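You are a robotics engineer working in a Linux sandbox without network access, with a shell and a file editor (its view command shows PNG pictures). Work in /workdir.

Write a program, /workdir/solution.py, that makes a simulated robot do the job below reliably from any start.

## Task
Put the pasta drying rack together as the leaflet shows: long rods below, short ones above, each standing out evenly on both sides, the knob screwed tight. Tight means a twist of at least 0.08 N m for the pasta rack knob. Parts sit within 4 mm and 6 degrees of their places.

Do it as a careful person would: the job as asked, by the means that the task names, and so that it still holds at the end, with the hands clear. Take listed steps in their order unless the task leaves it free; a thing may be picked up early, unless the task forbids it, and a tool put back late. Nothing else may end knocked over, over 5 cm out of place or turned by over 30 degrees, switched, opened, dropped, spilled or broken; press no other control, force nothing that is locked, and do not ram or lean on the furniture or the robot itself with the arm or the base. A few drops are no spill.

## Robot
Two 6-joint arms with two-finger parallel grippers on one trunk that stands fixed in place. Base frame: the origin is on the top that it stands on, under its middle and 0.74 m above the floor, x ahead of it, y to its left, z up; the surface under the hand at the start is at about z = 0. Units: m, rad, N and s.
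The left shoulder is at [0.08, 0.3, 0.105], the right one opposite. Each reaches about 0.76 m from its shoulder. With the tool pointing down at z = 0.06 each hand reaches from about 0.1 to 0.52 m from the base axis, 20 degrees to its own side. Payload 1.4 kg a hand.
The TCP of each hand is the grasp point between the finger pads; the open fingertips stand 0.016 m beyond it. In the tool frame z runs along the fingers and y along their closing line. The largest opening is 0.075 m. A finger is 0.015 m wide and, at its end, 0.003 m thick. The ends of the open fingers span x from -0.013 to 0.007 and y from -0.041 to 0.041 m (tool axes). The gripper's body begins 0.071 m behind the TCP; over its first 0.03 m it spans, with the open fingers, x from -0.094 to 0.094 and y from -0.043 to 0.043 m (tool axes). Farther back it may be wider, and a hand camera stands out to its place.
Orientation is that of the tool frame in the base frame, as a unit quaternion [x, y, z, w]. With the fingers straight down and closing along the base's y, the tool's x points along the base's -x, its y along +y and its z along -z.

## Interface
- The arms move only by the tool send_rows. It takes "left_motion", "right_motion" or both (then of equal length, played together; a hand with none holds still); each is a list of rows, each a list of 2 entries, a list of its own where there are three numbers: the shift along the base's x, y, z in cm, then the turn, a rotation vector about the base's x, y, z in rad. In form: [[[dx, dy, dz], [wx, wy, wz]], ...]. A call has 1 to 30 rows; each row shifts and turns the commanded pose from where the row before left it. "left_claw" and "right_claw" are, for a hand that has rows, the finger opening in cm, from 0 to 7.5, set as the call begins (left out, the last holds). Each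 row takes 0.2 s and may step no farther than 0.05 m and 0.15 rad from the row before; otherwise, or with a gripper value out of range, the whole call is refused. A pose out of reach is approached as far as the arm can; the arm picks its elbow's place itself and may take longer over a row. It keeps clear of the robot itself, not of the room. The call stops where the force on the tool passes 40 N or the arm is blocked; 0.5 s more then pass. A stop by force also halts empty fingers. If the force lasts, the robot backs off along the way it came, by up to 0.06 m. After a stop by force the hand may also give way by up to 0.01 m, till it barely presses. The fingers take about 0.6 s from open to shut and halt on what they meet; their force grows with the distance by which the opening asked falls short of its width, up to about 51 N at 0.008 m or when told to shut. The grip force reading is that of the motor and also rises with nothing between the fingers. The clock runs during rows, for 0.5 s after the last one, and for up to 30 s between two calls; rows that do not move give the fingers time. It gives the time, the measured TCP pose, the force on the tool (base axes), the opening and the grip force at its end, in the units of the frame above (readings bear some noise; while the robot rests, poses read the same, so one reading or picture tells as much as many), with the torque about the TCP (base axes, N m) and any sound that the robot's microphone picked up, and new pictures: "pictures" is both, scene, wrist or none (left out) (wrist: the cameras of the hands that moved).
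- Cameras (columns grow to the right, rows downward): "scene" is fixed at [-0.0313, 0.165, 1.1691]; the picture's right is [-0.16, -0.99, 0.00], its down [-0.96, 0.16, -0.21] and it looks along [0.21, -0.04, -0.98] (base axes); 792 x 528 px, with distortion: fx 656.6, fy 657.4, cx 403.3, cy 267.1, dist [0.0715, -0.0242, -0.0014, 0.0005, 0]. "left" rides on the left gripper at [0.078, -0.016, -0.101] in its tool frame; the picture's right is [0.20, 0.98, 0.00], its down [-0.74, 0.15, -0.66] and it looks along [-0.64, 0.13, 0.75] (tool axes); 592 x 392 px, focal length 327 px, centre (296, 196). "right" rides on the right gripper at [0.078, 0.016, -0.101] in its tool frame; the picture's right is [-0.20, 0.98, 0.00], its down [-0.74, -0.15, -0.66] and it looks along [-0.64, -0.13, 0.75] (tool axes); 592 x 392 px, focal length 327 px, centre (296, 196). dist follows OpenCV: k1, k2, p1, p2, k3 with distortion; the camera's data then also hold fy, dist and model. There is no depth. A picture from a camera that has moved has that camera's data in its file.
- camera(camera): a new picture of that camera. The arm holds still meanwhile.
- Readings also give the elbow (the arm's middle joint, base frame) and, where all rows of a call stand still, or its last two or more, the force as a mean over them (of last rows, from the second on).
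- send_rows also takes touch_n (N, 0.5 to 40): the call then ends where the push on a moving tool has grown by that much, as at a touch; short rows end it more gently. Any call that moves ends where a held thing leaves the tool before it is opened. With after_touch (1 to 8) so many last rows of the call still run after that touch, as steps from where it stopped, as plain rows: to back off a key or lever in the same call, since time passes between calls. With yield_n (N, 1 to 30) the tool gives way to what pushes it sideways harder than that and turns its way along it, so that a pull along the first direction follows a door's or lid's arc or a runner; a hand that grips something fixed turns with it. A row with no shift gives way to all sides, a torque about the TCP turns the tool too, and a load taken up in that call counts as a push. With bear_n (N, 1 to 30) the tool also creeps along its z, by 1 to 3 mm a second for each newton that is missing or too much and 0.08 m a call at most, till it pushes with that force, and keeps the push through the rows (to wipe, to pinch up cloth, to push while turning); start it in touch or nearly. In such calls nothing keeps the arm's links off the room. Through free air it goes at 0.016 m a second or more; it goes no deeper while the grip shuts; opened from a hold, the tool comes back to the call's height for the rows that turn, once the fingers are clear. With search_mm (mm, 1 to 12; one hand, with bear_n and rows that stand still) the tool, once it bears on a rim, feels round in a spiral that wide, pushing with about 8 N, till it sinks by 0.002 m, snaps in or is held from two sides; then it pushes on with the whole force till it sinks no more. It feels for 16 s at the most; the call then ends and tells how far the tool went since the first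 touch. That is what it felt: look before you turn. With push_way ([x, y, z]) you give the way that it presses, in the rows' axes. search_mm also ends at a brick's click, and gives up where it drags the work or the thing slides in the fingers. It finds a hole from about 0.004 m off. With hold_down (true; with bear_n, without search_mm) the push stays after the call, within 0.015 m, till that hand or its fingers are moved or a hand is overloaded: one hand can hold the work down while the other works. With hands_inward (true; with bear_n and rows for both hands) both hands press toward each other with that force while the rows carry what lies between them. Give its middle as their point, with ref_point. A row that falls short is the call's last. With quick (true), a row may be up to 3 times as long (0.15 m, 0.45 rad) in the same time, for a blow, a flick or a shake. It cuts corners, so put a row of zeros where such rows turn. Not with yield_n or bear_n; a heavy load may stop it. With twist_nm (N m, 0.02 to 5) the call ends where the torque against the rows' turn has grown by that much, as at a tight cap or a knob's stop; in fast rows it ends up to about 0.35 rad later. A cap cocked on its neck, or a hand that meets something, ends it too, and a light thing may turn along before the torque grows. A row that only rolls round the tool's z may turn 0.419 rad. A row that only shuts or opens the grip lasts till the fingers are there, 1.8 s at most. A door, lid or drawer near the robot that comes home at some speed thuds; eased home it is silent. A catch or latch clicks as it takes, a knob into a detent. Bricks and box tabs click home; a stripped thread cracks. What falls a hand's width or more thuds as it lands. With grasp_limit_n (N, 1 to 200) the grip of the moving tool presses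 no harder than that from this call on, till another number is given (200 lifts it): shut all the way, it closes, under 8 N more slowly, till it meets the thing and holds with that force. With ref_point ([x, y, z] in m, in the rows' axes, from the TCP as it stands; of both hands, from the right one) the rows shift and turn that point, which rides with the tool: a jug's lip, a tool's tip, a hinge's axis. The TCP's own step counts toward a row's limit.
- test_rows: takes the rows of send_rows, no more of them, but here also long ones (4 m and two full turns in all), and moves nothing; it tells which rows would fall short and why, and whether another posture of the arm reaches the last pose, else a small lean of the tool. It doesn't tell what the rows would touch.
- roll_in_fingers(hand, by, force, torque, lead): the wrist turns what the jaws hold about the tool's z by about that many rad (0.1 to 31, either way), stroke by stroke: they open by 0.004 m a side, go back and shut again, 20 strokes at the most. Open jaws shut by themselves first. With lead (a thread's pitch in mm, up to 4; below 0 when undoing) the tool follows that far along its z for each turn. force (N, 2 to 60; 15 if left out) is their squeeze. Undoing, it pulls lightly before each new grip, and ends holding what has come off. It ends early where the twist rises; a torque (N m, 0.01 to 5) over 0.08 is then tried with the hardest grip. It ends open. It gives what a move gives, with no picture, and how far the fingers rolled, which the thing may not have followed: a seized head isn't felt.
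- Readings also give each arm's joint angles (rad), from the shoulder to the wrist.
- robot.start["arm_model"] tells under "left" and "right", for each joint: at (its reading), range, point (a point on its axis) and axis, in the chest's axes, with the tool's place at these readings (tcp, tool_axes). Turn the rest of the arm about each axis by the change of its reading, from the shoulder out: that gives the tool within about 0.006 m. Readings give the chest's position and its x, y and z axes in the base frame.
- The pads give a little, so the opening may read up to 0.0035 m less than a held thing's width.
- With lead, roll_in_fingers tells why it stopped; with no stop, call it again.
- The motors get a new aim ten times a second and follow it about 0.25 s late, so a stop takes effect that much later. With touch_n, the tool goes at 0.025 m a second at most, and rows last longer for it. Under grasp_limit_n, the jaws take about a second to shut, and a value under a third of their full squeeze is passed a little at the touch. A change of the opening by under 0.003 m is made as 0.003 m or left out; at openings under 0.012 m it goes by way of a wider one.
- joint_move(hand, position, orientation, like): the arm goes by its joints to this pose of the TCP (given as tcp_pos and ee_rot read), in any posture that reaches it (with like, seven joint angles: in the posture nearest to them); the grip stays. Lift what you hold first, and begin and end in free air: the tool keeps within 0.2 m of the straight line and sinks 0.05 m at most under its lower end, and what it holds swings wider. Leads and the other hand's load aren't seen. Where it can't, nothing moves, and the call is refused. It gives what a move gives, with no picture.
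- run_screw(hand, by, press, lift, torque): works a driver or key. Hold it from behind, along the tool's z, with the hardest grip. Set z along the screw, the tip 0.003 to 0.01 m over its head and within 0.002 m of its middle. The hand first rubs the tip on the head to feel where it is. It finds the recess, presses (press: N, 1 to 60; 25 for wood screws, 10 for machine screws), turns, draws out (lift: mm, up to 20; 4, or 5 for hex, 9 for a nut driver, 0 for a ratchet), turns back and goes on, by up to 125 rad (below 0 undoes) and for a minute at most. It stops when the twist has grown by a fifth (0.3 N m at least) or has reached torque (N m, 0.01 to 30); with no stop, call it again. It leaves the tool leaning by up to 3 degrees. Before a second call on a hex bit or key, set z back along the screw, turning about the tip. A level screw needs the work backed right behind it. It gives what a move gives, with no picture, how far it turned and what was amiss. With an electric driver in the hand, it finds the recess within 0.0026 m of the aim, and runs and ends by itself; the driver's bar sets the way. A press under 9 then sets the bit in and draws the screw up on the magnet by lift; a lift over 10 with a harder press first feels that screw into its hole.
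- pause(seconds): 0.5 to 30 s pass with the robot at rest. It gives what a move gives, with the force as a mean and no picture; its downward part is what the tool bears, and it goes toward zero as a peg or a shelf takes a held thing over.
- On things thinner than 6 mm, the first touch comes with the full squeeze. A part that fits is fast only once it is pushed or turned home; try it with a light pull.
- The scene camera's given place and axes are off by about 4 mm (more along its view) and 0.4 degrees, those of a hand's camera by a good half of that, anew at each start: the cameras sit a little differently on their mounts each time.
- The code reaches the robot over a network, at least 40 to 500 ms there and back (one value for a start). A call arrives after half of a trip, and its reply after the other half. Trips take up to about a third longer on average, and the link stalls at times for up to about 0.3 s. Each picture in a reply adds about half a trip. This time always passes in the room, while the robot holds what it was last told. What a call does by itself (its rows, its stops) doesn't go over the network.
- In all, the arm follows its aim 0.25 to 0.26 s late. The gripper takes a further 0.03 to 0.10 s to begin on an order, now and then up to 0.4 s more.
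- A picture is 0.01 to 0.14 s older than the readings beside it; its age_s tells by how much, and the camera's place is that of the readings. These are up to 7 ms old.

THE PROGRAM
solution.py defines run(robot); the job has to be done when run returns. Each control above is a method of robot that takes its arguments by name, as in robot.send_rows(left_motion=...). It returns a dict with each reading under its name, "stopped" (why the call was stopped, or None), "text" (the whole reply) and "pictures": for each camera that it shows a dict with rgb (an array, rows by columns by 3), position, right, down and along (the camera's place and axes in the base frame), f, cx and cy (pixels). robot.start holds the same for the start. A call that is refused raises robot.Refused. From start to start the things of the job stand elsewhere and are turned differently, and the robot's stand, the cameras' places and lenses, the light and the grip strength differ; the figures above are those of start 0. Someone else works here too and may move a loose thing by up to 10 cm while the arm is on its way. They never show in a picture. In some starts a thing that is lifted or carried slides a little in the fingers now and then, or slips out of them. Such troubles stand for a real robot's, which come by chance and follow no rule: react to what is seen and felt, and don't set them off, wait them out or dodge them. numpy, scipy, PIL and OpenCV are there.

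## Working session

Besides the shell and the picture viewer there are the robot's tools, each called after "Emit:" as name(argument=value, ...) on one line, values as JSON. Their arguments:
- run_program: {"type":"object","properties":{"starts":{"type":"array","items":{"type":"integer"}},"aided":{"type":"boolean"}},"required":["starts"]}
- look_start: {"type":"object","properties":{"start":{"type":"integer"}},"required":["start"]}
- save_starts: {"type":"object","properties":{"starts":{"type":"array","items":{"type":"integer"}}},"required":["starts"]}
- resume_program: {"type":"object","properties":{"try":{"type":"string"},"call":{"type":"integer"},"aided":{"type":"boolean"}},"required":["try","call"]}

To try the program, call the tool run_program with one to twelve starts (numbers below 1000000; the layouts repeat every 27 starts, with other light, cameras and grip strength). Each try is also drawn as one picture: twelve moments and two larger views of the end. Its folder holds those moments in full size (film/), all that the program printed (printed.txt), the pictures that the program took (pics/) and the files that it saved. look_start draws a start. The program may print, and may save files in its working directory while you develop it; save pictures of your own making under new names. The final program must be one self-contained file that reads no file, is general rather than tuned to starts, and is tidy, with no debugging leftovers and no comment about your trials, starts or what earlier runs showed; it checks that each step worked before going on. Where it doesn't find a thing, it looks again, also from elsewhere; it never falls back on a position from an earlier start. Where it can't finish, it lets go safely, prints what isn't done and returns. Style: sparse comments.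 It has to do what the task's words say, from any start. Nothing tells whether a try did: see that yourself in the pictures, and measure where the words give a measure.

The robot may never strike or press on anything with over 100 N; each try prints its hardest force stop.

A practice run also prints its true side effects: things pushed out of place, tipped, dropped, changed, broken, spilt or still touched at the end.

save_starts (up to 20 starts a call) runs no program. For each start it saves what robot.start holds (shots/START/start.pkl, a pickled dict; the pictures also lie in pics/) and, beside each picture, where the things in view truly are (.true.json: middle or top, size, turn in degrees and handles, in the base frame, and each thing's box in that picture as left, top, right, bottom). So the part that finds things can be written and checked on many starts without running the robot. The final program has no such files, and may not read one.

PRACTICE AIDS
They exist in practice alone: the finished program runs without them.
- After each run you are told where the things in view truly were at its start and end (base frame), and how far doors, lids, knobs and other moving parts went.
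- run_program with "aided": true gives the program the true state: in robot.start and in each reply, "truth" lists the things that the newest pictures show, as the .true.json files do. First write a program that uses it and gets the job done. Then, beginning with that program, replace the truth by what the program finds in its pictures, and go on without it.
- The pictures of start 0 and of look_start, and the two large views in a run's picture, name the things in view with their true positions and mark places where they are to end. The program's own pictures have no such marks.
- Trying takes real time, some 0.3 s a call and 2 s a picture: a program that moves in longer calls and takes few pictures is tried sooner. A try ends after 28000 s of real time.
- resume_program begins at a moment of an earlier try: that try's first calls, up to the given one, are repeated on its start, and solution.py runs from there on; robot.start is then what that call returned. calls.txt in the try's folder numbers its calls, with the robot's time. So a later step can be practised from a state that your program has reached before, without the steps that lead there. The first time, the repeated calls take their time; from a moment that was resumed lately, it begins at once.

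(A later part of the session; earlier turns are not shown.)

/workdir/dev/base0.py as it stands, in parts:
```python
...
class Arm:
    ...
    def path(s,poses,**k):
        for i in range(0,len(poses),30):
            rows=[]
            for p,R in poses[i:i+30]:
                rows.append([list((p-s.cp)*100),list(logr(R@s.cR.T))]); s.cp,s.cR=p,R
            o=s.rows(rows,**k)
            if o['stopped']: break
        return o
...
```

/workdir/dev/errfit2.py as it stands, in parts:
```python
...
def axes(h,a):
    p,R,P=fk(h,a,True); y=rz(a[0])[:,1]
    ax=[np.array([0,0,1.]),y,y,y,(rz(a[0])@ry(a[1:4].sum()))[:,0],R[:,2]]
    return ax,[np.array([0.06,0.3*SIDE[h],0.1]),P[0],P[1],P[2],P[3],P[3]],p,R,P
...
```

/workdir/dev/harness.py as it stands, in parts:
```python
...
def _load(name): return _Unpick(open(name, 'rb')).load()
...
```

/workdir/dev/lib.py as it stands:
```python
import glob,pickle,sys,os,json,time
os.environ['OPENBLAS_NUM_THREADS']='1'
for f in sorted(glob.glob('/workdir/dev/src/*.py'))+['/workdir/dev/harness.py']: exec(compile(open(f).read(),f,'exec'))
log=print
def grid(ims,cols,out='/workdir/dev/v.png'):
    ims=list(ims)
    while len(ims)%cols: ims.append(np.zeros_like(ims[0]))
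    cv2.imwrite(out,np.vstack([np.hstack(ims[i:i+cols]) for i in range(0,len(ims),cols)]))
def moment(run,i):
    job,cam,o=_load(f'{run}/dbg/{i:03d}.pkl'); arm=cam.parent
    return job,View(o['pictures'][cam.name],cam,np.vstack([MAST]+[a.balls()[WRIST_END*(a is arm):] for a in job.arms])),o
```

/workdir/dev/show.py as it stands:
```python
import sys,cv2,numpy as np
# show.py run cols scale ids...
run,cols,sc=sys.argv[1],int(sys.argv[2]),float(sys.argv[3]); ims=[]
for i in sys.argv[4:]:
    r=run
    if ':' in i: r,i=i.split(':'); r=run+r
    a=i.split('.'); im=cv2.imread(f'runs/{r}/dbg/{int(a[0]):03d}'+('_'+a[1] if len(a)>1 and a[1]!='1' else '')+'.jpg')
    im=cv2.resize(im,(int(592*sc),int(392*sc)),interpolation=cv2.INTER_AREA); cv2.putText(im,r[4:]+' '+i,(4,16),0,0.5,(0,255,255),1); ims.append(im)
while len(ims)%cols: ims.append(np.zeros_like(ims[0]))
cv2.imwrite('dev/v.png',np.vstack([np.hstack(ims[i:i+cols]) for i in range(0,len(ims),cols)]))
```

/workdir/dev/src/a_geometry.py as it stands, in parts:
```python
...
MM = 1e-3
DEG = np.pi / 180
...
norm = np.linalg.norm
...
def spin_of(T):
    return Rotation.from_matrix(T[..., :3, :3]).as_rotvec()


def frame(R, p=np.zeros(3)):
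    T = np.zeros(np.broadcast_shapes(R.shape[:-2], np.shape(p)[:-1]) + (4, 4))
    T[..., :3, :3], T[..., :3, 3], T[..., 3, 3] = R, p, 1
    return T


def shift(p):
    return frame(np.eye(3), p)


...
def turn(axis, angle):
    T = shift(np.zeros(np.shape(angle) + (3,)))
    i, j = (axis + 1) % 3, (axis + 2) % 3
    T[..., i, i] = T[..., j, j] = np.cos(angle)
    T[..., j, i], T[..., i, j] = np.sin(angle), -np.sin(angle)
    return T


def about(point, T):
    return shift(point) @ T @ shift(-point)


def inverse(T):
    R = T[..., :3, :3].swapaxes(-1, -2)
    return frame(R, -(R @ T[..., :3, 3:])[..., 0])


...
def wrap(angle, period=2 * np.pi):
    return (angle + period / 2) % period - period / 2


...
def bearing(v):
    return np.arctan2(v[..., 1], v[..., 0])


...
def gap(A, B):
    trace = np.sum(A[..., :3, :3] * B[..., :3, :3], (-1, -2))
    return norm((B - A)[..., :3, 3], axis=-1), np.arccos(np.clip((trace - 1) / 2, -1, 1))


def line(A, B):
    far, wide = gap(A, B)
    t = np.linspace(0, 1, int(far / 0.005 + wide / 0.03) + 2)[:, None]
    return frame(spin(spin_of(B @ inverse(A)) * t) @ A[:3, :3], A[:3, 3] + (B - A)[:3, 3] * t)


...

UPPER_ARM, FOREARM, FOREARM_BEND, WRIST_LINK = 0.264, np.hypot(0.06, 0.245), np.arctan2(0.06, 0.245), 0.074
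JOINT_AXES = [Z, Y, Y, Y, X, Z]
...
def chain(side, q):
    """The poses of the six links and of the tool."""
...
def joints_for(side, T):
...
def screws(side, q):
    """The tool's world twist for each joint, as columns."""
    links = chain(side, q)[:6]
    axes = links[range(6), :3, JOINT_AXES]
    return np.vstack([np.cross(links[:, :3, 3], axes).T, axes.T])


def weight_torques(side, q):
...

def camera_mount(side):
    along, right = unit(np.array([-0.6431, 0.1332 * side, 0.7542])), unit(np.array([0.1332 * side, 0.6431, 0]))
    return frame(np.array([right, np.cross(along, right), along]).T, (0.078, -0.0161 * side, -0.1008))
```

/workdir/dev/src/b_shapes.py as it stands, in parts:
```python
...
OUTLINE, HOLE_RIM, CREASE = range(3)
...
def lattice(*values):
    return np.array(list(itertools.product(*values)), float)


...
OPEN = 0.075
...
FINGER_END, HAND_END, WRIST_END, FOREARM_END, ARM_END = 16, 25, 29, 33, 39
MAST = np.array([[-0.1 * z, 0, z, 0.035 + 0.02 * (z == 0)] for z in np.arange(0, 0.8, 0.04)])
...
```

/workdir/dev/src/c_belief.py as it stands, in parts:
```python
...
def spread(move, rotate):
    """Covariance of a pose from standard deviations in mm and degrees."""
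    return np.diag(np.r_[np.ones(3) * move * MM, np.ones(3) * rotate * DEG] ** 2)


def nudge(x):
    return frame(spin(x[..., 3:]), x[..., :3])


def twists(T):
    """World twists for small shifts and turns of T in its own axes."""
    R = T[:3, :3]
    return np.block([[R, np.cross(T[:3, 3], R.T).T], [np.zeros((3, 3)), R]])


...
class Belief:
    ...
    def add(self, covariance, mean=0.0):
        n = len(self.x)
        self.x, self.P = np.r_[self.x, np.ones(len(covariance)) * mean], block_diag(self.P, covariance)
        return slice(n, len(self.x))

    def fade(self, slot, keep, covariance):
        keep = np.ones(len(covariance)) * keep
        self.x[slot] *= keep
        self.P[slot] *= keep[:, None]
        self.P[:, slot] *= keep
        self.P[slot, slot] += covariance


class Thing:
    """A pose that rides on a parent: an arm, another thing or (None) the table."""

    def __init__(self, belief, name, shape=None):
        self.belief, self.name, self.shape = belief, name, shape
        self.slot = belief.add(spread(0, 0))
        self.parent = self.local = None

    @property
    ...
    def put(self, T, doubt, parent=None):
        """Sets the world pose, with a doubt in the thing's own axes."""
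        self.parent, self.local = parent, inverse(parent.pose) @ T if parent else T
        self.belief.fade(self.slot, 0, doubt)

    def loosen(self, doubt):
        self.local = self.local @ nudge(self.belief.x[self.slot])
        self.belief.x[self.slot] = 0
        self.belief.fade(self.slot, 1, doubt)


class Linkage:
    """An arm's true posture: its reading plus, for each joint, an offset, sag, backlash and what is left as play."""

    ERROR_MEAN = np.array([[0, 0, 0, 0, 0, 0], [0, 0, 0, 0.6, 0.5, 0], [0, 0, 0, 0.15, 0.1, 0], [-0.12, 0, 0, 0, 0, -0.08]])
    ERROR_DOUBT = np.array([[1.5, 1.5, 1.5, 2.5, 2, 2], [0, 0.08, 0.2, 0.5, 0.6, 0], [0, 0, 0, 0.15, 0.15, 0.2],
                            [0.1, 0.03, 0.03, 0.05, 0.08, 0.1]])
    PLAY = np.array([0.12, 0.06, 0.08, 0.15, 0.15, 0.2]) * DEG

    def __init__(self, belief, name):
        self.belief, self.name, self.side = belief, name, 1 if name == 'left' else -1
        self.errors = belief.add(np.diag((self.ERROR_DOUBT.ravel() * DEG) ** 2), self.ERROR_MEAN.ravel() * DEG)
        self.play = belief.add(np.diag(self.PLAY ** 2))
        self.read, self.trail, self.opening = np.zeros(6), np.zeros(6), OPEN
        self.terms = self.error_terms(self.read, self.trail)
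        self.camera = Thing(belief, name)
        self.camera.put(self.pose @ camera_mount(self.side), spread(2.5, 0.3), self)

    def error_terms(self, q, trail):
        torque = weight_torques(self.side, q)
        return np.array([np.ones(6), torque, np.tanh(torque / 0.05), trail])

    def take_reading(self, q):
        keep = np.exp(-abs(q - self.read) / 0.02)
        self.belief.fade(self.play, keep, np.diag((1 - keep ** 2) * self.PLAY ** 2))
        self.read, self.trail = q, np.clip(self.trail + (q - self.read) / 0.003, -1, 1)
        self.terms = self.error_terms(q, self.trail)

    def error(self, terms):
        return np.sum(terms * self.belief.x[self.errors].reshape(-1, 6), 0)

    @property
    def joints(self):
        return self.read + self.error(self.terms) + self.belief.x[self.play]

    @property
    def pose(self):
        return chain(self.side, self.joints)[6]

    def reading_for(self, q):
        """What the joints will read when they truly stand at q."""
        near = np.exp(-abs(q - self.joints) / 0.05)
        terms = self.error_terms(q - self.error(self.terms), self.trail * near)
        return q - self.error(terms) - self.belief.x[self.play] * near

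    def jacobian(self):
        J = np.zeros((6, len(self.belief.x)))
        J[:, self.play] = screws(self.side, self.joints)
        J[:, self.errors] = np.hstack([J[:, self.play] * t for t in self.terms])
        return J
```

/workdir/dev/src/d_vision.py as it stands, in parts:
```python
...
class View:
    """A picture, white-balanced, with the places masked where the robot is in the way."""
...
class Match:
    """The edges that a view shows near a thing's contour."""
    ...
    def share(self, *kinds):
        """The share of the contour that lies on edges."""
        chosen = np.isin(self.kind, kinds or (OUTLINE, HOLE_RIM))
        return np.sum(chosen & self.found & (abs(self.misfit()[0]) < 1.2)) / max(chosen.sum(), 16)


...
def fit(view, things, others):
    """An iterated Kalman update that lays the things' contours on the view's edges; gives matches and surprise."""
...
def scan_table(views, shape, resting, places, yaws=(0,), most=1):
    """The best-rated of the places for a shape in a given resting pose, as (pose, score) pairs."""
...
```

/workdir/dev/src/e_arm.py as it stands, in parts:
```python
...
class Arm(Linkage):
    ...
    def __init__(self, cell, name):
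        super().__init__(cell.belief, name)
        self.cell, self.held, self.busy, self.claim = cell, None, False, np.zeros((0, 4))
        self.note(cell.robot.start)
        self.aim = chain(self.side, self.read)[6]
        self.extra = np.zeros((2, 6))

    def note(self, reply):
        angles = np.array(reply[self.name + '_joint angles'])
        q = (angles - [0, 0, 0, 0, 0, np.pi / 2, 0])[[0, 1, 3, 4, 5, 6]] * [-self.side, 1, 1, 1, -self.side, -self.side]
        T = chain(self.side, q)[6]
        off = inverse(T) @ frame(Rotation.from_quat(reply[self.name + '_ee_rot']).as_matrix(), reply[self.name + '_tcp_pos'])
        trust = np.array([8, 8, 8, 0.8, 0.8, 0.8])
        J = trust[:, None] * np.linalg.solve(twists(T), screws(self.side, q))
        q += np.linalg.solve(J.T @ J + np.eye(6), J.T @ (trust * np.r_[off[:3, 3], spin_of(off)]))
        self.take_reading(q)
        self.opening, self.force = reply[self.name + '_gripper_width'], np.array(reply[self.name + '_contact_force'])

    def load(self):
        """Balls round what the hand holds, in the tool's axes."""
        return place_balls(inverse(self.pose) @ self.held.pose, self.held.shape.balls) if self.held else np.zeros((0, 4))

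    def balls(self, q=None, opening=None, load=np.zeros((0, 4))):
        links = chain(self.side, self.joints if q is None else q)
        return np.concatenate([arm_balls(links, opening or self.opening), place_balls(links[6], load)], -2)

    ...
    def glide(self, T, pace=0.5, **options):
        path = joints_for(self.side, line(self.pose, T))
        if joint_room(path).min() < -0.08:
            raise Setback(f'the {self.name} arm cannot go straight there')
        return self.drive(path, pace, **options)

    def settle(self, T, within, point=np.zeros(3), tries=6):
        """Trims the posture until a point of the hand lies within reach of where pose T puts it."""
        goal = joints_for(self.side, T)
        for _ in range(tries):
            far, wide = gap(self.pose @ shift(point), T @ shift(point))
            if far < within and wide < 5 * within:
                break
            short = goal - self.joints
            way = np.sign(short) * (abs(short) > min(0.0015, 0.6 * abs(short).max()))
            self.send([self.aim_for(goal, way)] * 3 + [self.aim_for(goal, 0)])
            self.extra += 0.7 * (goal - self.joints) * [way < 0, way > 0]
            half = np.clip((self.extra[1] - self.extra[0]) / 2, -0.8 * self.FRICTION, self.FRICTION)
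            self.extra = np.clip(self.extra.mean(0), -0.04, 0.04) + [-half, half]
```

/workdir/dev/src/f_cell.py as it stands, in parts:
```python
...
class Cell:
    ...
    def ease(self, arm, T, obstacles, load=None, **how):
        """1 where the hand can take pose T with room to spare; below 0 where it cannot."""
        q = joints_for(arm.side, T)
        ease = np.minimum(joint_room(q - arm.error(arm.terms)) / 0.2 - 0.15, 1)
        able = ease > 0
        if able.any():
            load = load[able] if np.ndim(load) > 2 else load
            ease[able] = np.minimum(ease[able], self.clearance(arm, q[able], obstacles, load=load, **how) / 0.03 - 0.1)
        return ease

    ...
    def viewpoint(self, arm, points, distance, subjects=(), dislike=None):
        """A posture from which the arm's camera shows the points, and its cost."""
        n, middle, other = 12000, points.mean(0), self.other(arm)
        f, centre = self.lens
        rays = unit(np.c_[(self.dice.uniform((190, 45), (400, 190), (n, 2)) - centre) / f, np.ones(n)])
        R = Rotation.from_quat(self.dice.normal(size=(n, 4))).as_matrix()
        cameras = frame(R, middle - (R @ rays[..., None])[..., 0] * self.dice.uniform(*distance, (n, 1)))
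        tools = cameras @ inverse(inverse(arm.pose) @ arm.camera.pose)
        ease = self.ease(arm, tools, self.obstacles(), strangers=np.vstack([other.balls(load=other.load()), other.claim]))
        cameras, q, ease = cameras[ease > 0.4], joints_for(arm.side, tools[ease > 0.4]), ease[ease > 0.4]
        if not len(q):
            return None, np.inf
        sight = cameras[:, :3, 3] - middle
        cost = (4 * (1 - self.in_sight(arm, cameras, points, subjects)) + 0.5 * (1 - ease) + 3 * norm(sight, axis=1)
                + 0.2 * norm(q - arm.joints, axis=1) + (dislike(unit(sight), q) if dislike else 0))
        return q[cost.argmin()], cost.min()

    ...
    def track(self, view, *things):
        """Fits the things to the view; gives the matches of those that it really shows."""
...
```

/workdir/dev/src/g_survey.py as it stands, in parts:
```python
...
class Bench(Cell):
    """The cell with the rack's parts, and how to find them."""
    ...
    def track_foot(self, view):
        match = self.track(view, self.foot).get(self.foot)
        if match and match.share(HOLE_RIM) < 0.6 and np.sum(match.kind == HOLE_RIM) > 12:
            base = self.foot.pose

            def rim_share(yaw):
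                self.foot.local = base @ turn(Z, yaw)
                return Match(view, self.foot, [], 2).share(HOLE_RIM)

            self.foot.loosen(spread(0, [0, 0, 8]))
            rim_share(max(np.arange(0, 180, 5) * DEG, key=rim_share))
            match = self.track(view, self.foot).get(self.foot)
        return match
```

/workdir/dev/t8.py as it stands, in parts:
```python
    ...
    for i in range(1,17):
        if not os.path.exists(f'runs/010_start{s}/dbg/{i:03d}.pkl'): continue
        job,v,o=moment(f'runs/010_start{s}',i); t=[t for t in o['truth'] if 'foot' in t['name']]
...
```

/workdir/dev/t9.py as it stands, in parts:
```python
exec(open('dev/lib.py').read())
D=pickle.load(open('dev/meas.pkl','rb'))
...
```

View /workdir/start0/pics/000_scene.png

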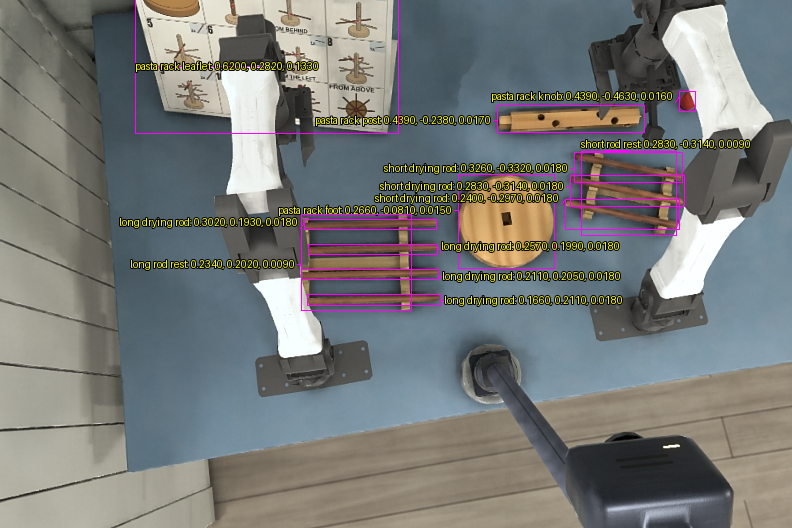

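```bash
cd /workdir && python - <<'E'
import re
p='dev/src/c_belief.py'; s=open(p).read()
i=s.index('class Linkage:')
s=s[:i]+'''class Linkage:
    """An arm's true posture: its reading plus, for each joint, an offset, sag, backlash and what is left as play.

    The arm's base is a little off too, in such a way that the offsets do not shift the hand where it starts.
    """

    ERROR_MEAN = np.array([[0, -0.15, 0.3, 0, 0, 0], [0, 0.06, 0, 0.28, 0, 0.1], [0, 0.1, 0, 0.07, 0.15, 0.45],
                           [-0.11, 0, 0, 0, 0, 0]]) * DEG
    ERROR_DOUBT = np.array([[0.4, 0.6, 0.5, 3, 1.6, 2.2], [0, 0.03, 0.03, 0.12, 0.15, 0.2], [0, 0.08, 0, 0.06, 0.06, 0.12],
                            [0.05, 0.02, 0.02, 0.03, 0.04, 0.05]]) * DEG
    PLAY = np.array([0.07, 0.05, 0.04, 0.08, 0.09, 0.18]) * DEG

    def __init__(self, belief, name, q):
        self.belief, self.name, self.side = belief, name, SIDES[name]
        self.read, self.trail, self.opening = q, np.zeros(6), OPEN
        self.terms = self.error_terms(q, self.trail)
        self.pivot = chain(self.side, q)[6][:3, 3]
        mix = np.eye(30)
        mix[24:27, :6] = -(twists(shift(-self.pivot)) @ screws(self.side, q))[:3]
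        doubt = block_diag(np.diag(self.ERROR_DOUBT.ravel() ** 2), spread(1.6, [0.4, 0.55, 0.1]))
        mean = np.r_[self.ERROR_MEAN.ravel(), -1.8 * MM, 0, 0, -0.2 * DEG * self.side, -0.95 * DEG, 0]
        first = belief.add(mix @ doubt @ mix.T, mix @ mean).start
        self.errors, self.footing = slice(first, first + 24), slice(first + 24, first + 30)
        self.play = belief.add(np.diag(self.PLAY ** 2))
        self.camera = Thing(belief, name)
        self.camera.put(self.pose @ camera_mount(self.side), spread(2.3, 0.25), self)

    def error_terms(self, q, trail):
        torque = weight_torques(self.side, q)
        return np.array([np.ones(6), torque, np.tanh(torque / 0.05), trail])

    def take_reading(self, q):
        keep = np.exp(-abs(q - self.read) / 0.02)
        self.belief.fade(self.play, keep, np.diag((1 - keep ** 2) * self.PLAY ** 2))
        self.read, self.trail = q, np.clip(self.trail + (q - self.read) / 0.003, -1, 1)
        self.terms = self.error_terms(q, self.trail)

    def error(self, terms):
        return np.sum(terms * self.belief.x[self.errors].reshape(-1, 6), 0)

    @property
    def base(self):
        return about(self.pivot, nudge(self.belief.x[self.footing]))

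    @property
    def joints(self):
        return self.read + self.error(self.terms) + self.belief.x[self.play]

    @property
    def pose(self):
        return self.links(self.joints)[6]

    def links(self, q):
        return self.base @ chain(self.side, q)

    def posture(self, T):
        return joints_for(self.side, inverse(self.base) @ T)

    def reading_for(self, q):
        """What the joints will read when they truly stand at q."""
        near = np.exp(-abs(q - self.joints) / 0.05)
        terms = self.error_terms(q - self.error(self.terms), self.trail * near)
        return q - self.error(terms) - self.belief.x[self.play] * near

    def jacobian(self):
        J = np.zeros((6, len(self.belief.x)))
        J[:, self.play] = twists(self.base) @ screws(self.side, self.joints)
        J[:, self.errors] = np.hstack([J[:, self.play] * t for t in self.terms])
        J[:, self.footing] = twists(self.base @ shift(self.pivot))
        return J


'''
open(p,'w').write(s)

p='dev/src/a_geometry.py'; s=open(p).read()
s=s.replace("UPPER_ARM, FOREARM, FOREARM_BEND","SIDES = {'left': 1, 'right': -1}\nUPPER_ARM, FOREARM, FOREARM_BEND",1)
s=s.replace('''def camera_mount(side):''','''def read_joints(name, reply):
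    """The joint angles in a reply, sharpened by its reading of the tool's pose."""
    side = SIDES[name]
    q = (reply[name + '_joint angles'] - np.pi / 2 * np.eye(7)[5])[[0, 1, 3, 4, 5, 6]] * [-side, 1, 1, 1, -side, -side]
    T = chain(side, q)[6]
    off = inverse(T) @ frame(Rotation.from_quat(reply[name + '_ee_rot']).as_matrix(), reply[name + '_tcp_pos'])
    trust = np.array([8, 8, 8, 0.8, 0.8, 0.8])
    J = trust[:, None] * np.linalg.solve(twists(T), screws(side, q))
    return q + np.linalg.solve(J.T @ J + np.eye(6), J.T @ (trust * np.r_[off[:3, 3], spin_of(off)]))


def camera_mount(side):''')
open(p,'w').write(s)

p='dev/src/e_arm.py'; s=open(p).read()
a=s.index("        angles = np.array(reply"); b=s.index("        self.opening, self.force")
s=s[:a]+"        self.take_reading(read_joints(self.name, reply))\n"+s[b:]
s=s.replace("super().__init__(cell.belief, name)","super().__init__(cell.belief, name, read_joints(name, cell.robot.start))")
s=s.replace("links = chain(self.side, self.joints if q is None else q)","links = self.links(self.joints if q is None else q)")
s=s.replace("path = joints_for(self.side, line(self.pose, T))","path = self.posture(line(self.pose, T))")
s=s.replace("goal = joints_for(self.side, T)","goal = self.posture(T)")
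open(p,'w').write(s)
p='dev/src/f_cell.py'; s=open(p).read()
s=s.replace("q = joints_for(arm.side, T)","q = arm.posture(T)").replace("joints_for(arm.side, tools[ease > 0.4])","arm.posture(tools[ease > 0.4])")
open(p,'w').write(s)
E
cat >> dev/lib.py <<'E'
class Fake:
    def __init__(s,n): s.start=pickle.load(open(f'/workdir/shots/{n}/start.pkl','rb'))
def old_view(b,run,i):
    """replays picture i of an old run into bench b"""
    job,cam,o=_load(f'{run}/dbg/{i:03d}.pkl')
    for a,c in zip(b.arms,job.arms): a.take_reading(c.read); a.trail=c.trail; a.terms=a.error_terms(a.read,a.trail); a.opening=c.opening
    arm={a.name:a for a in b.arms}.get(cam.name)
    return View(o['pictures'][cam.name],arm.camera if arm else b.scene_camera,np.vstack([MAST]+[a.balls()[WRIST_END*(a is arm):] for a in b.arms])),o
E
cat > dev/t11.py <<'E'
exec(open('dev/lib.py').read())
for s in (1,3,6,7,8,12,14,22,23,26):
    b=Bench(Fake(s)); run=f'runs/010_start{s}'
    v,o=old_view(b,run,1)
    T,sc=scan_table([v],b.foot.shape,np.eye(4),lattice(np.arange(0.1,0.6,0.012),np.arange(-0.5,0.5,0.012),[0]))[0]
    b.foot.put(T,spread([15,15,0.1],[0.02,0.02,30])); out=[]
    for i in range(2,17):
        if not os.path.exists(f'{run}/dbg/{i:03d}.pkl'): continue
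        v,o=old_view(b,run,i); t=[t for t in o['truth'] if 'foot' in t['name']]
        if not t: continue
        x,P=b.belief.x.copy(),b.belief.P.copy(); bf=inverse(v.camera.pose)@b.foot.pose; ms,su=fit(v,[b.foot],[b.foot]); b.belief.x,b.belief.P=x,P
        m=b.track_foot(v)
        out.append(f"{v.camera.name[0]}{i}:s{su:.0f} d{gap(bf,inverse(v.camera.pose)@b.foot.pose)[0]*1e3:.1f} e{norm(b.foot.pose[:2,3]-t[0]['centre'][:2])*1e3:.1f}"+('' if m else 'X'))
    print(s,' '.join(out)); print('    ',np.round([b.belief.x[a.errors][:6]/DEG for a in b.arms],1).tolist(),wrap(bearing(b.foot.pose[:,0])-t[0]['yaw']*DEG,np.pi)/DEG if t else '')
E
python dev/t11.py
```

```text
1 l2:s3 d20.7 e3.3 l3:s3 d2.0 e1.7 l4:s1 d3.5 e2.1 l5:s2 d1.2 e2.7 l6:s3 d2.1 e2.7 l7:s7 d3.0 e1.2 l8:s0 d0.0 e1.2X r9:s3 d2.4 e1.3 r10:s2 d3.9 e1.4 r11:s1 d1.5 e1.4 r12:s5 d2.0 e1.7 r13:s1 d0.9 e1.7 r14:s0 d0.0 e1.7X r15:s0 d0.0 e1.7X
     [[0.3, 0.2, -0.4, -3.4, 0.8, -1.4], [-0.0, -0.3, 0.4, 0.1, 0.9, 3.1]] -0.25190352563775636
3 l2:s2 d16.6 e6.3 l3:s3 d2.7 e6.3 l4:s6 d1.9 e6.3 l5:s5 d0.7 e6.3 l6:s15 d1.8 e6.3 l7:s0 d0.0 e6.3X l8:s3 d2.0 e6.3 r9:s10 d19.2 e6.3 r10:s3 d7.3 e6.3 r11:s3 d3.2 e6.3 r12:s2 d1.7 e6.3 r13:s1 d1.1 e6.3 r14:s1 d3.0 e6.3 r15:s0 d0.0 e6.3X
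     [[0.1, 0.7, -0.3, -0.4, 1.3, 0.3], [0.1, -1.1, 0.5, -2.5, -0.9, 1.6]] 0.30149638704433884
6 l2:s1 d24.5 e2.6 l3:s5 d3.0 e2.6 l4:s0 d0.6 e2.6 l5:s2 d1.2 e2.6 l6:s2 d0.8 e2.6 l7:s0 d0.0 e2.6X l8:s0 d0.0 e2.6X r9:s4 d37.4 e2.6 r10:s2 d6.6 e2.6 r11:s8 d2.2 e2.6 r12:s3 d1.3 e2.6 r13:s2 d1.4 e2.6 r14:s0 d0.0 e2.6X r15:s0 d0.0 e2.6X
     [[-0.0, 0.1, 0.2, -2.0, -0.2, 1.5], [-0.4, -0.3, 0.2, -5.5, -1.5, -0.9]] 0.3393233096065146
7 l2:s10 d46.9 e8.6 l3:s4 d4.4 e8.6 l4:s14 d3.3 e8.6 l5:s7 d2.5 e8.5 l6:s7 d2.5 e8.5 l7:s0 d0.0 e8.5X l8:s0 d0.0 e8.5X r9:s5 d9.3 e8.5 r10:s5 d13.7 e8.5 r11:s4 d3.1 e8.5 r12:s7 d2.2 e8.5 r13:s9 d1.8 e8.5 r14:s0 d0.0 e8.5X r15:s4 d0.0 e8.5X
     [[0.3, 0.1, -0.5, 7.0, -0.3, 0.5], [0.3, 0.1, 0.2, 0.7, -0.9, -2.7]] 0.08839100440609225
8 l2:s2 d13.7 e8.1 l3:s4 d15.8 e1.9 l4:s3 d2.1 e1.4 l5:s3 d1.7 e1.5 l6:s1 d0.4 e1.5 l7:s0 d0.0 e1.5X l8:s0 d0.0 e1.5X r9:s9 d19.7 e3.1 r10:s3 d8.4 e2.9 r11:s6 d1.1 e1.9 r12:s3 d1.9 e2.2 r13:s5 d2.0 e2.5 r14:s4 d0.0 e50.2X r15:s1 d0.0 e50.2X
     [[-0.0, -0.2, 0.3, -0.6, -1.5, -2.4], [0.3, -0.2, -0.3, -3.1, 1.2, -4.2]] 1.38875857971202
12 l2:s2 d11.2 e4.3 l3:s3 d4.6 e1.7 l4:s4 d2.3 e1.7 l5:s6 d3.2 e1.5 l6:s9 d2.5 e0.3 l7:s0 d0.0 e0.3X l8:s3 d1.9 e0.3 r9:s4 d9.1 e0.5 r10:s2 d7.4 e0.3 r11:s2 d2.3 e0.4 r12:s2 d2.4 e0.5 r13:s2 d0.7 e0.5 r14:s2 d2.0 e0.6 r15:s0 d0.7 e0.5
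     [[0.0, 0.1, 0.3, -2.0, 0.7, 1.5], [0.1, -0.3, 0.6, 0.7, 0.0, -4.0]] 0.4323356728562357
14 l2:s1 d10.6 e8.1 l3:s3 d3.9 e3.7 l4:s2 d1.7 e5.7 l5:s3 d1.5 e6.4 l6:s3 d1.3 e7.3 l7:s0 d0.0 e7.3X l8:s0 d0.0 e7.3X r9:s2 d3.9 e5.6 r10:s3 d8.2 e4.1 r11:s2 d1.6 e3.4 r12:s1 d0.6 e3.0 r13:s1 d0.8 e2.8 r14:s0 d0.0 e2.8X r15:s0 d0.0 e2.8X
     [[0.3, -0.1, -0.2, 1.2, 1.0, -1.5], [0.1, 0.0, 0.2, -0.8, 0.5, 2.0]] 0.3886361899718616
22 l2:s1 d17.9 e7.1 l3:s3 d5.3 e7.1 l4:s1 d0.9 e7.1 l5:s5 d3.2 e7.1 l6:s1 d0.6 e7.1 l7:s0 d0.0 e7.1X l8:s0 d0.0 e7.1X r9:s8 d9.8 e7.1 r10:s12 d16.1 e7.1 r11:s4 d1.3 e7.1 r12:s5 d2.1 e7.1 r13:s1 d0.7 e7.1 r14:s0 d0.0 e7.1X r15:s8 d4.0 e7.1
     [[-0.5, -0.2, -0.2, -2.5, -0.5, -1.8], [-0.0, 0.3, 0.0, -0.9, -0.6, -1.0]] -0.6592668223260092
23 l2:s7 d43.1 e4.6 l3:s1 d1.6 e4.6 l4:s6 d7.9 e4.6 l5:s2 d0.8 e4.6 l6:s2 d1.3 e4.6 l7:s4 d3.8 e4.6 l8:s0 d0.0 e4.6X r9:s9 d7.2 e4.6 r10:s1 d1.6 e4.6 r11:s6 d5.2 e4.6 r12:s19 d3.5 e4.6 r13:s4 d0.9 e4.6 r14:s9 d2.4 e4.6 r15:s12 d2.7 e4.6 r16:s7 d1.4 e4.6
     [[0.2, -0.4, 0.5, 3.7, 1.1, 1.7], [0.7, 0.2, 0.7, -1.4, 1.9, -1.2]] -0.5176526249276443
26 l2:s3 d10.5 e16.0 l3:s6 d7.2 e16.0 l4:s4 d2.7 e16.0 l5:s15 d2.3 e16.0 l6:s6 d3.2 e16.0 l7:s0 d0.0 e16.0X l8:s7 d3.6 e16.0 r9:s19 d14.0 e16.0 r10:s21 d9.4 e16.0 r11:s4 d4.8 e16.0 r12:s4 d0.7 e16.0 r13:s9 d2.8 e16.0 r14:s11 d5.7 e16.0 r15:s4 d0.0 e16.0X
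     [[-0.3, -0.0, -0.0, -1.8, 0.7, -1.8], [0.0, -1.3, 0.1, 0.2, -0.4, 3.1]] -0.5086044423764761
```

```bash
cd /workdir && python - <<'E'
p='dev/src/c_belief.py'; s=open(p).read()
a=s.index("    def fade("); b=s.index("class Thing:")
s=s[:a]+'''    def mix(self, slot, A, covariance):
        self.x[slot] = A @ self.x[slot]
        self.P[slot] = A @ self.P[slot]
        self.P[:, slot] = self.P[:, slot] @ A.T
        self.P[slot, slot] += covariance


'''+s[b:]
s=s.replace("self.belief.fade(self.slot, 0, doubt)","self.belief.mix(self.slot, np.zeros((6, 6)), doubt)")
s=s.replace('''    def loosen(self, doubt):
        self.local = self.local @ nudge(self.belief.x[self.slot])
        self.belief.x[self.slot] = 0
        self.belief.fade(self.slot, 1, doubt)''','''    def loosen(self, doubt, change=np.eye(4)):
        """Adds to the doubt, after a change of pose in the thing's own axes."""
        self.local = self.local @ nudge(self.belief.x[self.slot]) @ change
        self.belief.x[self.slot] = 0
        self.belief.mix(self.slot, twists(inverse(change)), doubt)''')
s=s.replace("self.belief.fade(self.play, keep, ","self.belief.mix(self.play, np.diag(keep), ")
open(p,'w').write(s)
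p='dev/src/g_survey.py'; s=open(p).read()
a=s.index("            base = self.foot.pose"); b=s.index("            match = self.track(view, self.foot).get(self.foot)\n        return match")
s=s[:a]+'''            shares = []
            for _ in range(36):
                shares.append(Match(view, self.foot, [], 2).share(HOLE_RIM))
                self.foot.loosen(spread(0, 0), turn(Z, 5 * DEG))
            self.foot.loosen(spread(0, [0, 0, 8]), turn(Z, 5 * DEG * np.argmax(shares)))
'''+s[b:]
open(p,'w').write(s)
E
python dev/t11.py | sed 's/ [lr][0-9]*:s[0-9]* d0.0 e[0-9.]*X//g'
```

```text
1 l2:s3 d20.7 e3.3 l3:s3 d2.0 e1.7 l4:s1 d3.5 e2.1 l5:s2 d1.2 e2.7 l6:s3 d2.1 e2.7 l7:s7 d3.0 e1.2 r9:s3 d2.4 e1.3 r10:s2 d3.9 e1.4 r11:s1 d1.5 e1.4 r12:s5 d2.0 e1.7 r13:s1 d0.9 e1.7
     [[0.3, 0.2, -0.4, -3.4, 0.8, -1.4], [-0.0, -0.3, 0.4, 0.1, 0.9, 3.1]] -0.25190352563775636
3 l2:s2 d16.7 e8.7 l3:s3 d3.8 e6.7 l4:s9 d6.0 e5.2 l5:s5 d1.5 e5.0 l6:s14 d2.4 e4.9 l8:s8 d3.3 e4.2 r9:s3 d24.0 e4.5 r10:s2 d7.0 e4.3 r11:s1 d1.1 e4.1 r12:s2 d1.1 e3.8 r13:s1 d0.3 e3.7 r14:s1 d2.7 e3.8
     [[0.4, 0.1, 0.1, -0.2, 1.3, 0.1], [-0.1, -0.5, -0.1, -2.8, -0.7, 1.3]] 0.7035265879138086
6 l2:s1 d24.5 e2.6 l3:s3 d3.1 e2.1 l4:s0 d0.9 e1.8 l5:s3 d1.6 e1.5 l6:s2 d0.7 e1.2 r9:s4 d36.2 e1.0 r10:s2 d6.9 e0.8 r11:s7 d1.9 e0.6 r12:s3 d1.3 e0.3 r13:s3 d1.9 e0.2
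     [[-0.1, 0.2, 0.3, -2.3, -0.2, 1.5], [-0.2, -0.2, 0.2, -5.6, -1.6, -0.9]] 0.3939891317485982
7 l2:s10 d46.9 e8.4 l3:s4 d4.9 e7.4 l4:s12 d3.0 e5.2 l5:s5 d2.0 e4.4 l6:s5 d2.0 e4.0 r9:s3 d11.0 e3.8 r10:s3 d9.7 e3.4 r11:s3 d1.0 e3.3 r12:s5 d1.7 e2.9 r13:s6 d1.4 e2.6
     [[0.1, -0.1, -0.2, 7.2, -0.2, 0.4], [-0.1, 0.2, -0.1, 0.8, -0.9, -2.9]] -0.15775847712134872
8 l2:s2 d13.7 e8.1 l3:s4 d15.8 e1.9 l4:s3 d2.1 e1.4 l5:s3 d1.7 e1.5 l6:s1 d0.4 e1.5 r9:s9 d19.7 e3.1 r10:s3 d8.4 e2.9 r11:s6 d1.1 e1.9 r12:s3 d1.9 e2.2 r13:s5 d2.0 e2.5
     [[-0.0, -0.2, 0.3, -0.6, -1.5, -2.4], [0.3, -0.2, -0.3, -3.1, 1.2, -4.2]] 1.38875857971202
12 l2:s2 d11.2 e4.3 l3:s3 d4.6 e1.7 l4:s4 d2.3 e1.7 l5:s6 d3.2 e1.5 l6:s9 d2.5 e0.3 l8:s3 d1.9 e0.3 r9:s4 d9.1 e0.5 r10:s2 d7.4 e0.3 r11:s2 d2.3 e0.4 r12:s2 d2.4 e0.5 r13:s2 d0.7 e0.5 r14:s2 d2.0 e0.6 r15:s0 d0.7 e0.5
     [[0.0, 0.1, 0.3, -2.0, 0.7, 1.5], [0.1, -0.3, 0.6, 0.7, 0.0, -4.0]] 0.4323356728562357
14 l2:s1 d10.6 e8.1 l3:s3 d3.9 e3.7 l4:s2 d1.7 e5.7 l5:s3 d1.5 e6.4 l6:s3 d1.3 e7.3 r9:s2 d3.9 e5.6 r10:s3 d8.2 e4.1 r11:s2 d1.6 e3.4 r12:s1 d0.6 e3.0 r13:s1 d0.8 e2.8
     [[0.3, -0.1, -0.2, 1.2, 1.0, -1.5], [0.1, 0.0, 0.2, -0.8, 0.5, 2.0]] 0.3886361899718616
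22 l2:s1 d17.9 e4.4 l3:s2 d3.6 e4.5 l4:s1 d0.7 e4.1 l5:s5 d3.0 e3.1 l6:s0 d0.4 e3.0 r9:s2 d8.8 e2.6 r10:s3 d9.0 e1.7 r11:s5 d3.2 e0.8 r12:s3 d1.6 e0.8 r13:s1 d0.8 e0.9 r15:s3 d2.5 e0.6
     [[-0.1, -0.5, 0.0, -2.4, -0.5, -1.9], [-0.1, 0.3, 0.1, -0.7, -0.6, -1.2]] -0.44372177003235536
23 l2:s7 d43.2 e5.4 l3:s1 d1.9 e5.1 l4:s10 d11.7 e3.8 l5:s2 d0.9 e3.6 l6:s2 d1.7 e3.3 l7:s6 d4.6 e3.1 r9:s5 d10.9 e4.0 r10:s1 d1.2 e3.7 r11:s2 d2.9 e3.7 r12:s12 d1.9 e4.3 r13:s3 d0.6 e4.1 r14:s5 d1.7 e4.4 r15:s6 d1.8 e5.1 r16:s8 d1.4 e5.2
     [[0.6, -1.0, 0.7, 4.2, 1.0, 1.6], [0.0, 0.4, 0.4, -1.3, 1.9, -1.4]] -0.8376691054292992
26 l2:s3 d10.5 e8.4 l3:s2 d2.3 e6.9 l4:s2 d0.6 e6.4 l5:s7 d1.5 e5.5 l6:s1 d1.3 e5.0 l8:s0 d0.7 e4.8 r9:s4 d7.8 e3.7 r10:s2 d3.0 e3.0 r11:s1 d1.8 e3.0 r12:s1 d0.1 e2.9 r13:s2 d0.7 e2.7 r14:s3 d2.8 e2.3
     [[0.2, -0.6, 0.6, -1.7, 0.7, -2.1], [-0.1, -0.5, 0.2, -0.9, -0.6, 2.2]] -0.38309989660023863
```

```bash
cd /workdir && python dev/show.py 010_start 3 1 2:1 18:1 1:1 3:1 22:1 26:1 1:7 1:8 1:14 1:15 3:14 3:15
```

```text
(no output)
```

View /workdir/dev/v.png

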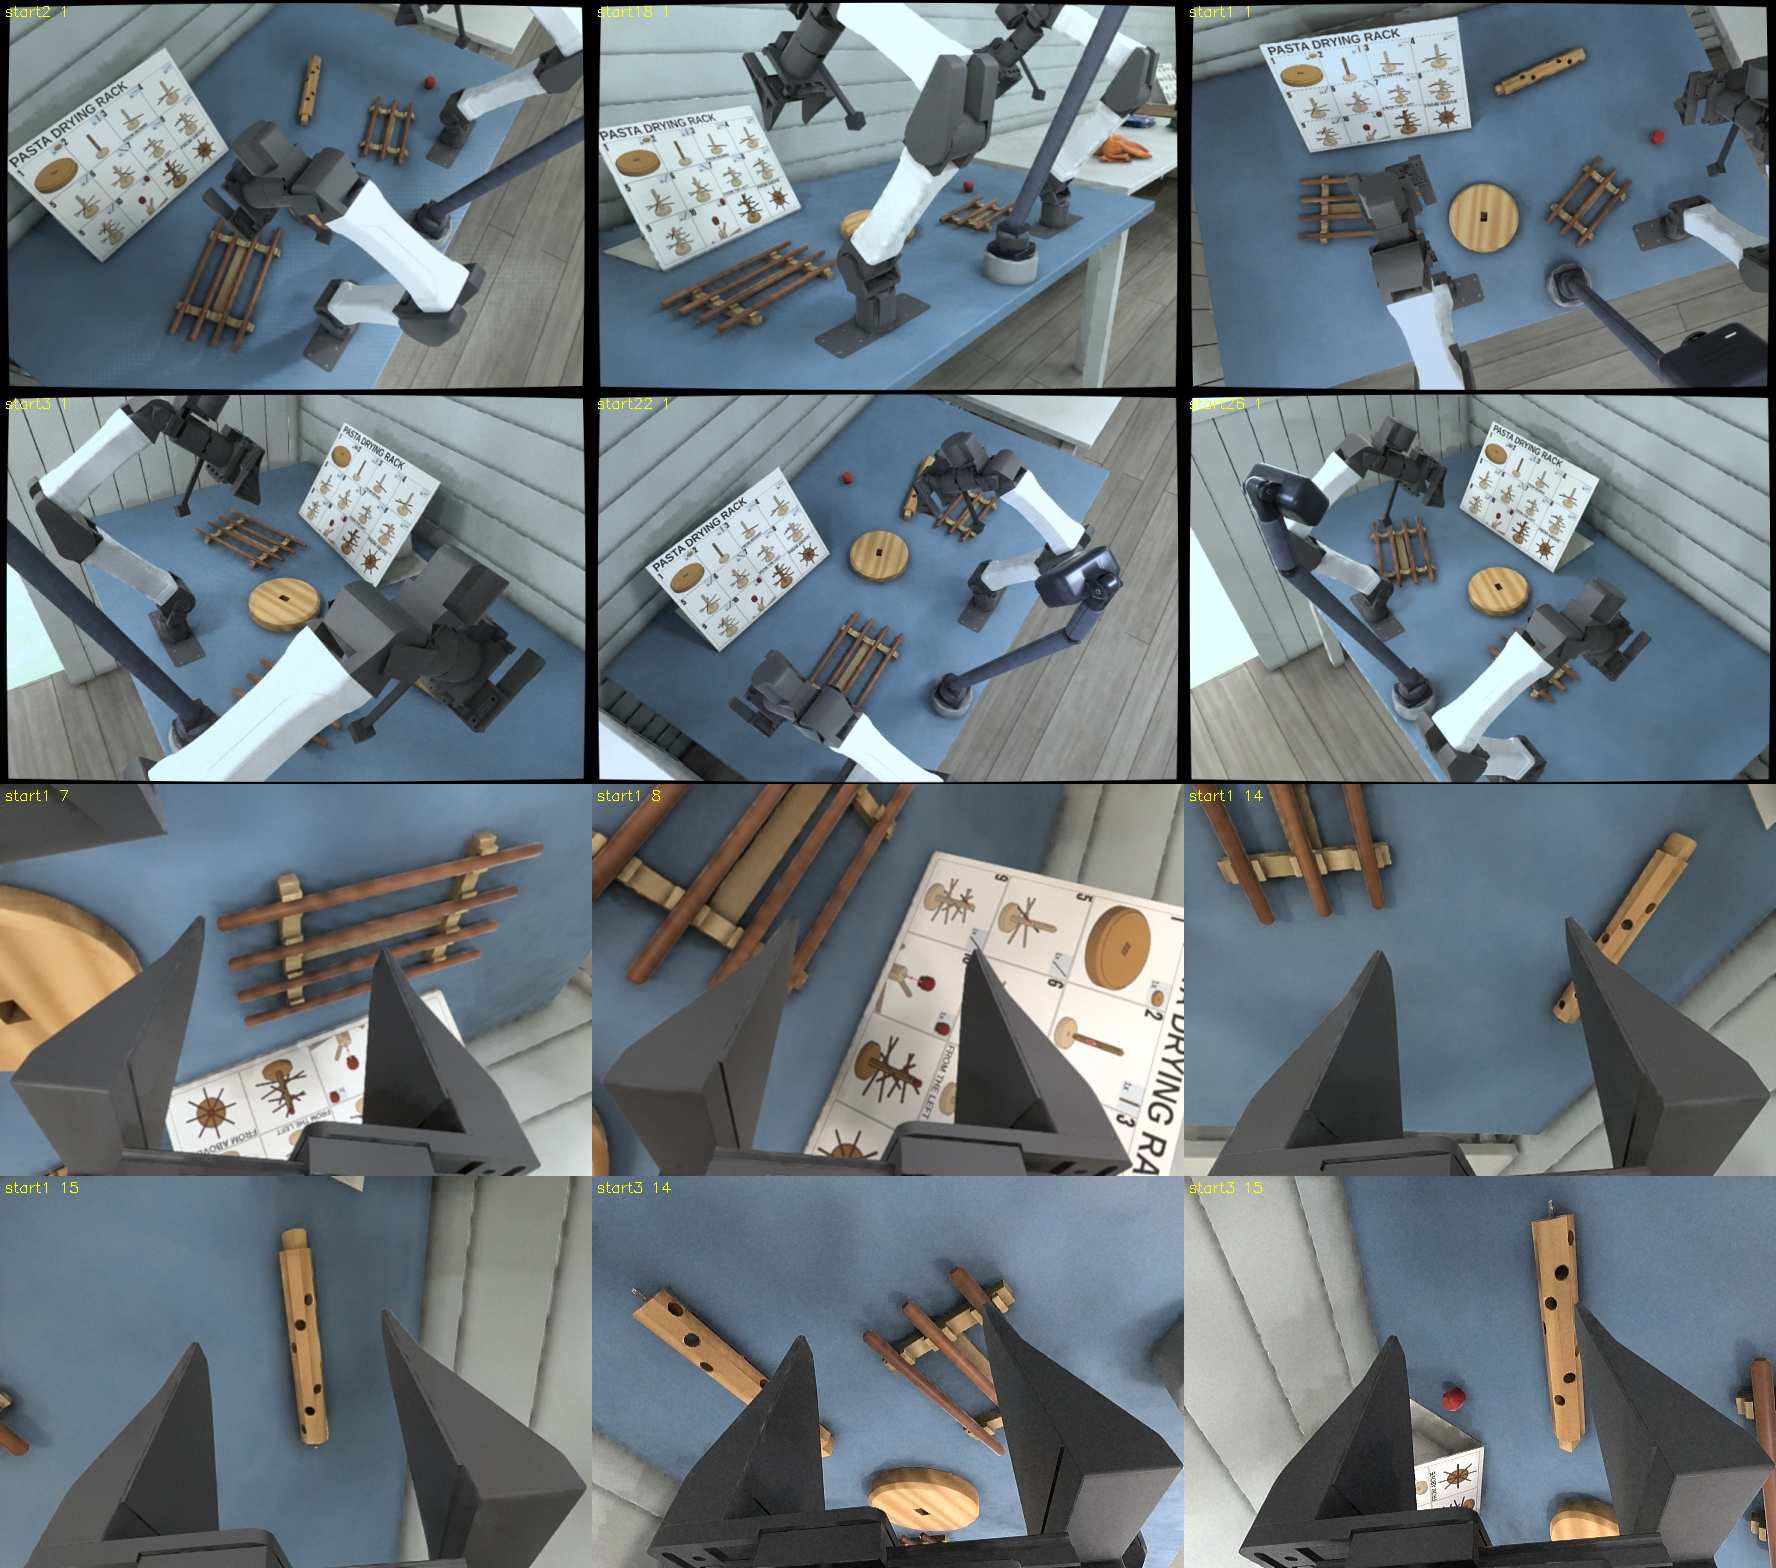

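```bash
cd /workdir && cat > dev/t12.py <<'E'
exec(open('dev/lib.py').read())
for s in range(27):
    th={}
    for f in glob.glob(f'shots/{s}/pics/*.true.json'):
        for t in json.load(open(f))['things']: th[(t['name'],tuple(t['centre']))]=t
    g=lambda n:[t for t in th.values() if t['name'].endswith(n)]
    l=g('leaflet'); o=''
    if l: l=l[0]; a=(l['yaw']+90)*DEG; e=np.array(l['centre'][:2])-0.0965*np.array([np.cos(a),np.sin(a)]); o=f"leaf {e.round(2)} {l['yaw']+90:.0f} xmin {e[0]-0.21*abs(np.sin(a)):.2f}"
    print(s,o,*[(n,[t['centre'][:2] for t in g(n)]) for n in ('foot','post','knob')],len(g('rod')),{t['name'] for t in th.values() if not any(k in t['name'] for k in ('rod','pasta'))} or '')
E
python dev/t12.py
```

```text
0 leaf [0.53 0.31] -15 xmin 0.47 ('foot', [[0.266, -0.081]]) ('post', [[0.439, -0.238]]) ('knob', [[0.439, -0.463]]) 7 
1 leaf [0.49 0.31] -7 xmin 0.46 ('foot', [[0.217, 0.146]]) ('post', [[0.555, -0.116]]) ('knob', [[0.291, -0.343]]) 7 
2 leaf [0.57 0.27] -6 xmin 0.55 ('foot', [[0.256, 0.055]]) ('post', [[0.479, -0.242]]) ('knob', [[0.196, -0.45]]) 7 
3  ('foot', [[0.317, 0.25]]) ('post', [[0.426, -0.048]]) ('knob', [[0.593, 0.107]]) 7 
4 leaf [0.48 0.23] 6 xmin 0.46 ('foot', [[0.22, 0.058]]) ('post', [[0.43, -0.195]]) ('knob', [[0.255, -0.398]]) 7 
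5 leaf [0.46 0.19] -15 xmin 0.41 ('foot', [[0.246, -0.085]]) ('post', [[0.465, -0.353]]) ('knob', [[0.352, -0.49]]) 7 
6 leaf [0.5  0.14] 13 xmin 0.46 ('foot', [[0.191, 0.043]]) ('post', [[0.458, -0.225]]) ('knob', [[0.356, -0.495]]) 7 
7 leaf [0.5  0.25] -18 xmin 0.43 ('foot', [[0.198, 0.002]]) ('post', [[0.517, -0.246]]) ('knob', [[0.293, -0.435]]) 7 
8 leaf [0.49 0.05] -3 xmin 0.48 ('foot', [[0.289, -0.047]]) ('post', [[0.443, -0.4]]) ('knob', [[0.188, -0.264]]) 7 
9 leaf [0.49 0.19] -3 xmin 0.48 ('foot', [[0.246, 0.059]]) ('post', [[0.443, -0.197]]) ('knob', [[0.181, -0.183]]) 7 
10 leaf [0.47 0.21] 2 xmin 0.46 ('foot', [[0.313, 0.05]]) ('post', [[0.424, -0.307]]) ('knob', [[0.632, -0.253]]) 7 
11 leaf [0.55 0.29] 10 xmin 0.51 ('foot', [[0.266, 0.092]]) ('post', [[0.451, -0.063]]) ('knob', [[0.525, -0.029]]) 7 
12 leaf [0.54 0.48] -5 xmin 0.52 ('foot', [[0.393, 0.245]]) ('post', [[0.401, -0.09]]) ('knob', [[0.262, -0.211]]) 7 
13 leaf [0.5 0.4] -9 xmin 0.47 ('foot', [[0.263, -0.021]]) ('post', [[0.442, -0.306]]) ('knob', [[0.46, -0.133]]) 7 
14 leaf [0.43 0.4 ] -4 xmin 0.42 ('foot', [[0.21, 0.175]]) ('post', [[0.427, -0.178]]) ('knob', [[0.238, -0.277]]) 7 
15 leaf [0.58 0.2 ] 0 xmin 0.58 ('foot', [[0.389, -0.037]]) ('post', [[0.47, -0.329]]) ('knob', [[0.342, -0.566]]) 7 
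16 leaf [0.52 0.35] -17 xmin 0.46 ('foot', [[0.275, 0.041]]) ('post', [[0.49, -0.118]]) ('knob', [[0.516, -0.314]]) 7 
17 leaf [0.45 0.19] -5 xmin 0.44 ('foot', [[0.288, -0.056]]) ('post', [[0.447, -0.357]]) ('knob', [[0.572, -0.392]]) 7 
18 leaf [0.53 0.27] 16 xmin 0.48 ('foot', [[0.331, 0.035]]) ('post', [[0.459, -0.254]]) ('knob', [[0.367, -0.374]]) 7 
19 leaf [0.55 0.2 ] -10 xmin 0.51 ('foot', [[0.377, 0.041]]) ('post', [[0.54, -0.226]]) ('knob', [[0.305, -0.406]]) 7 
20 leaf [0.55 0.36] -7 xmin 0.52 ('foot', [[0.321, 0.056]]) ('post', [[0.547, -0.185]]) ('knob', [[0.334, -0.403]]) 7 
21 leaf [0.54 0.36] 0 xmin 0.54 ('foot', [[0.299, 0.037]]) ('post', [[0.516, -0.254]]) ('knob', [[0.377, -0.464]]) 7 
22 leaf [0.55 0.01] -8 xmin 0.52 ('foot', [[0.39, -0.264]]) ('post', [[0.431, -0.558]]) ('knob', [[0.645, -0.463]]) 7 
23 leaf [ 0.51 -0.06] 20 xmin 0.44 ('foot', [[0.262, -0.274]]) ('post', [[0.486, -0.571]]) ('knob', [[0.205, -0.565]]) 7 
24 leaf [0.49 0.55] 8 xmin 0.46 ('foot', [[0.315, 0.23]]) ('post', [[0.41, -0.097]]) ('knob', [[0.485, 0.049]]) 7 
25 leaf [0.48 0.24] -3 xmin 0.47 ('foot', [[0.227, 0.061]]) ('post', [[0.404, -0.209]]) ('knob', [[0.297, -0.39]]) 7 
26  ('foot', [[0.375, 0.159]]) ('post', [[0.437, -0.094]]) ('knob', [[0.081, -0.114]]) 7 
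```

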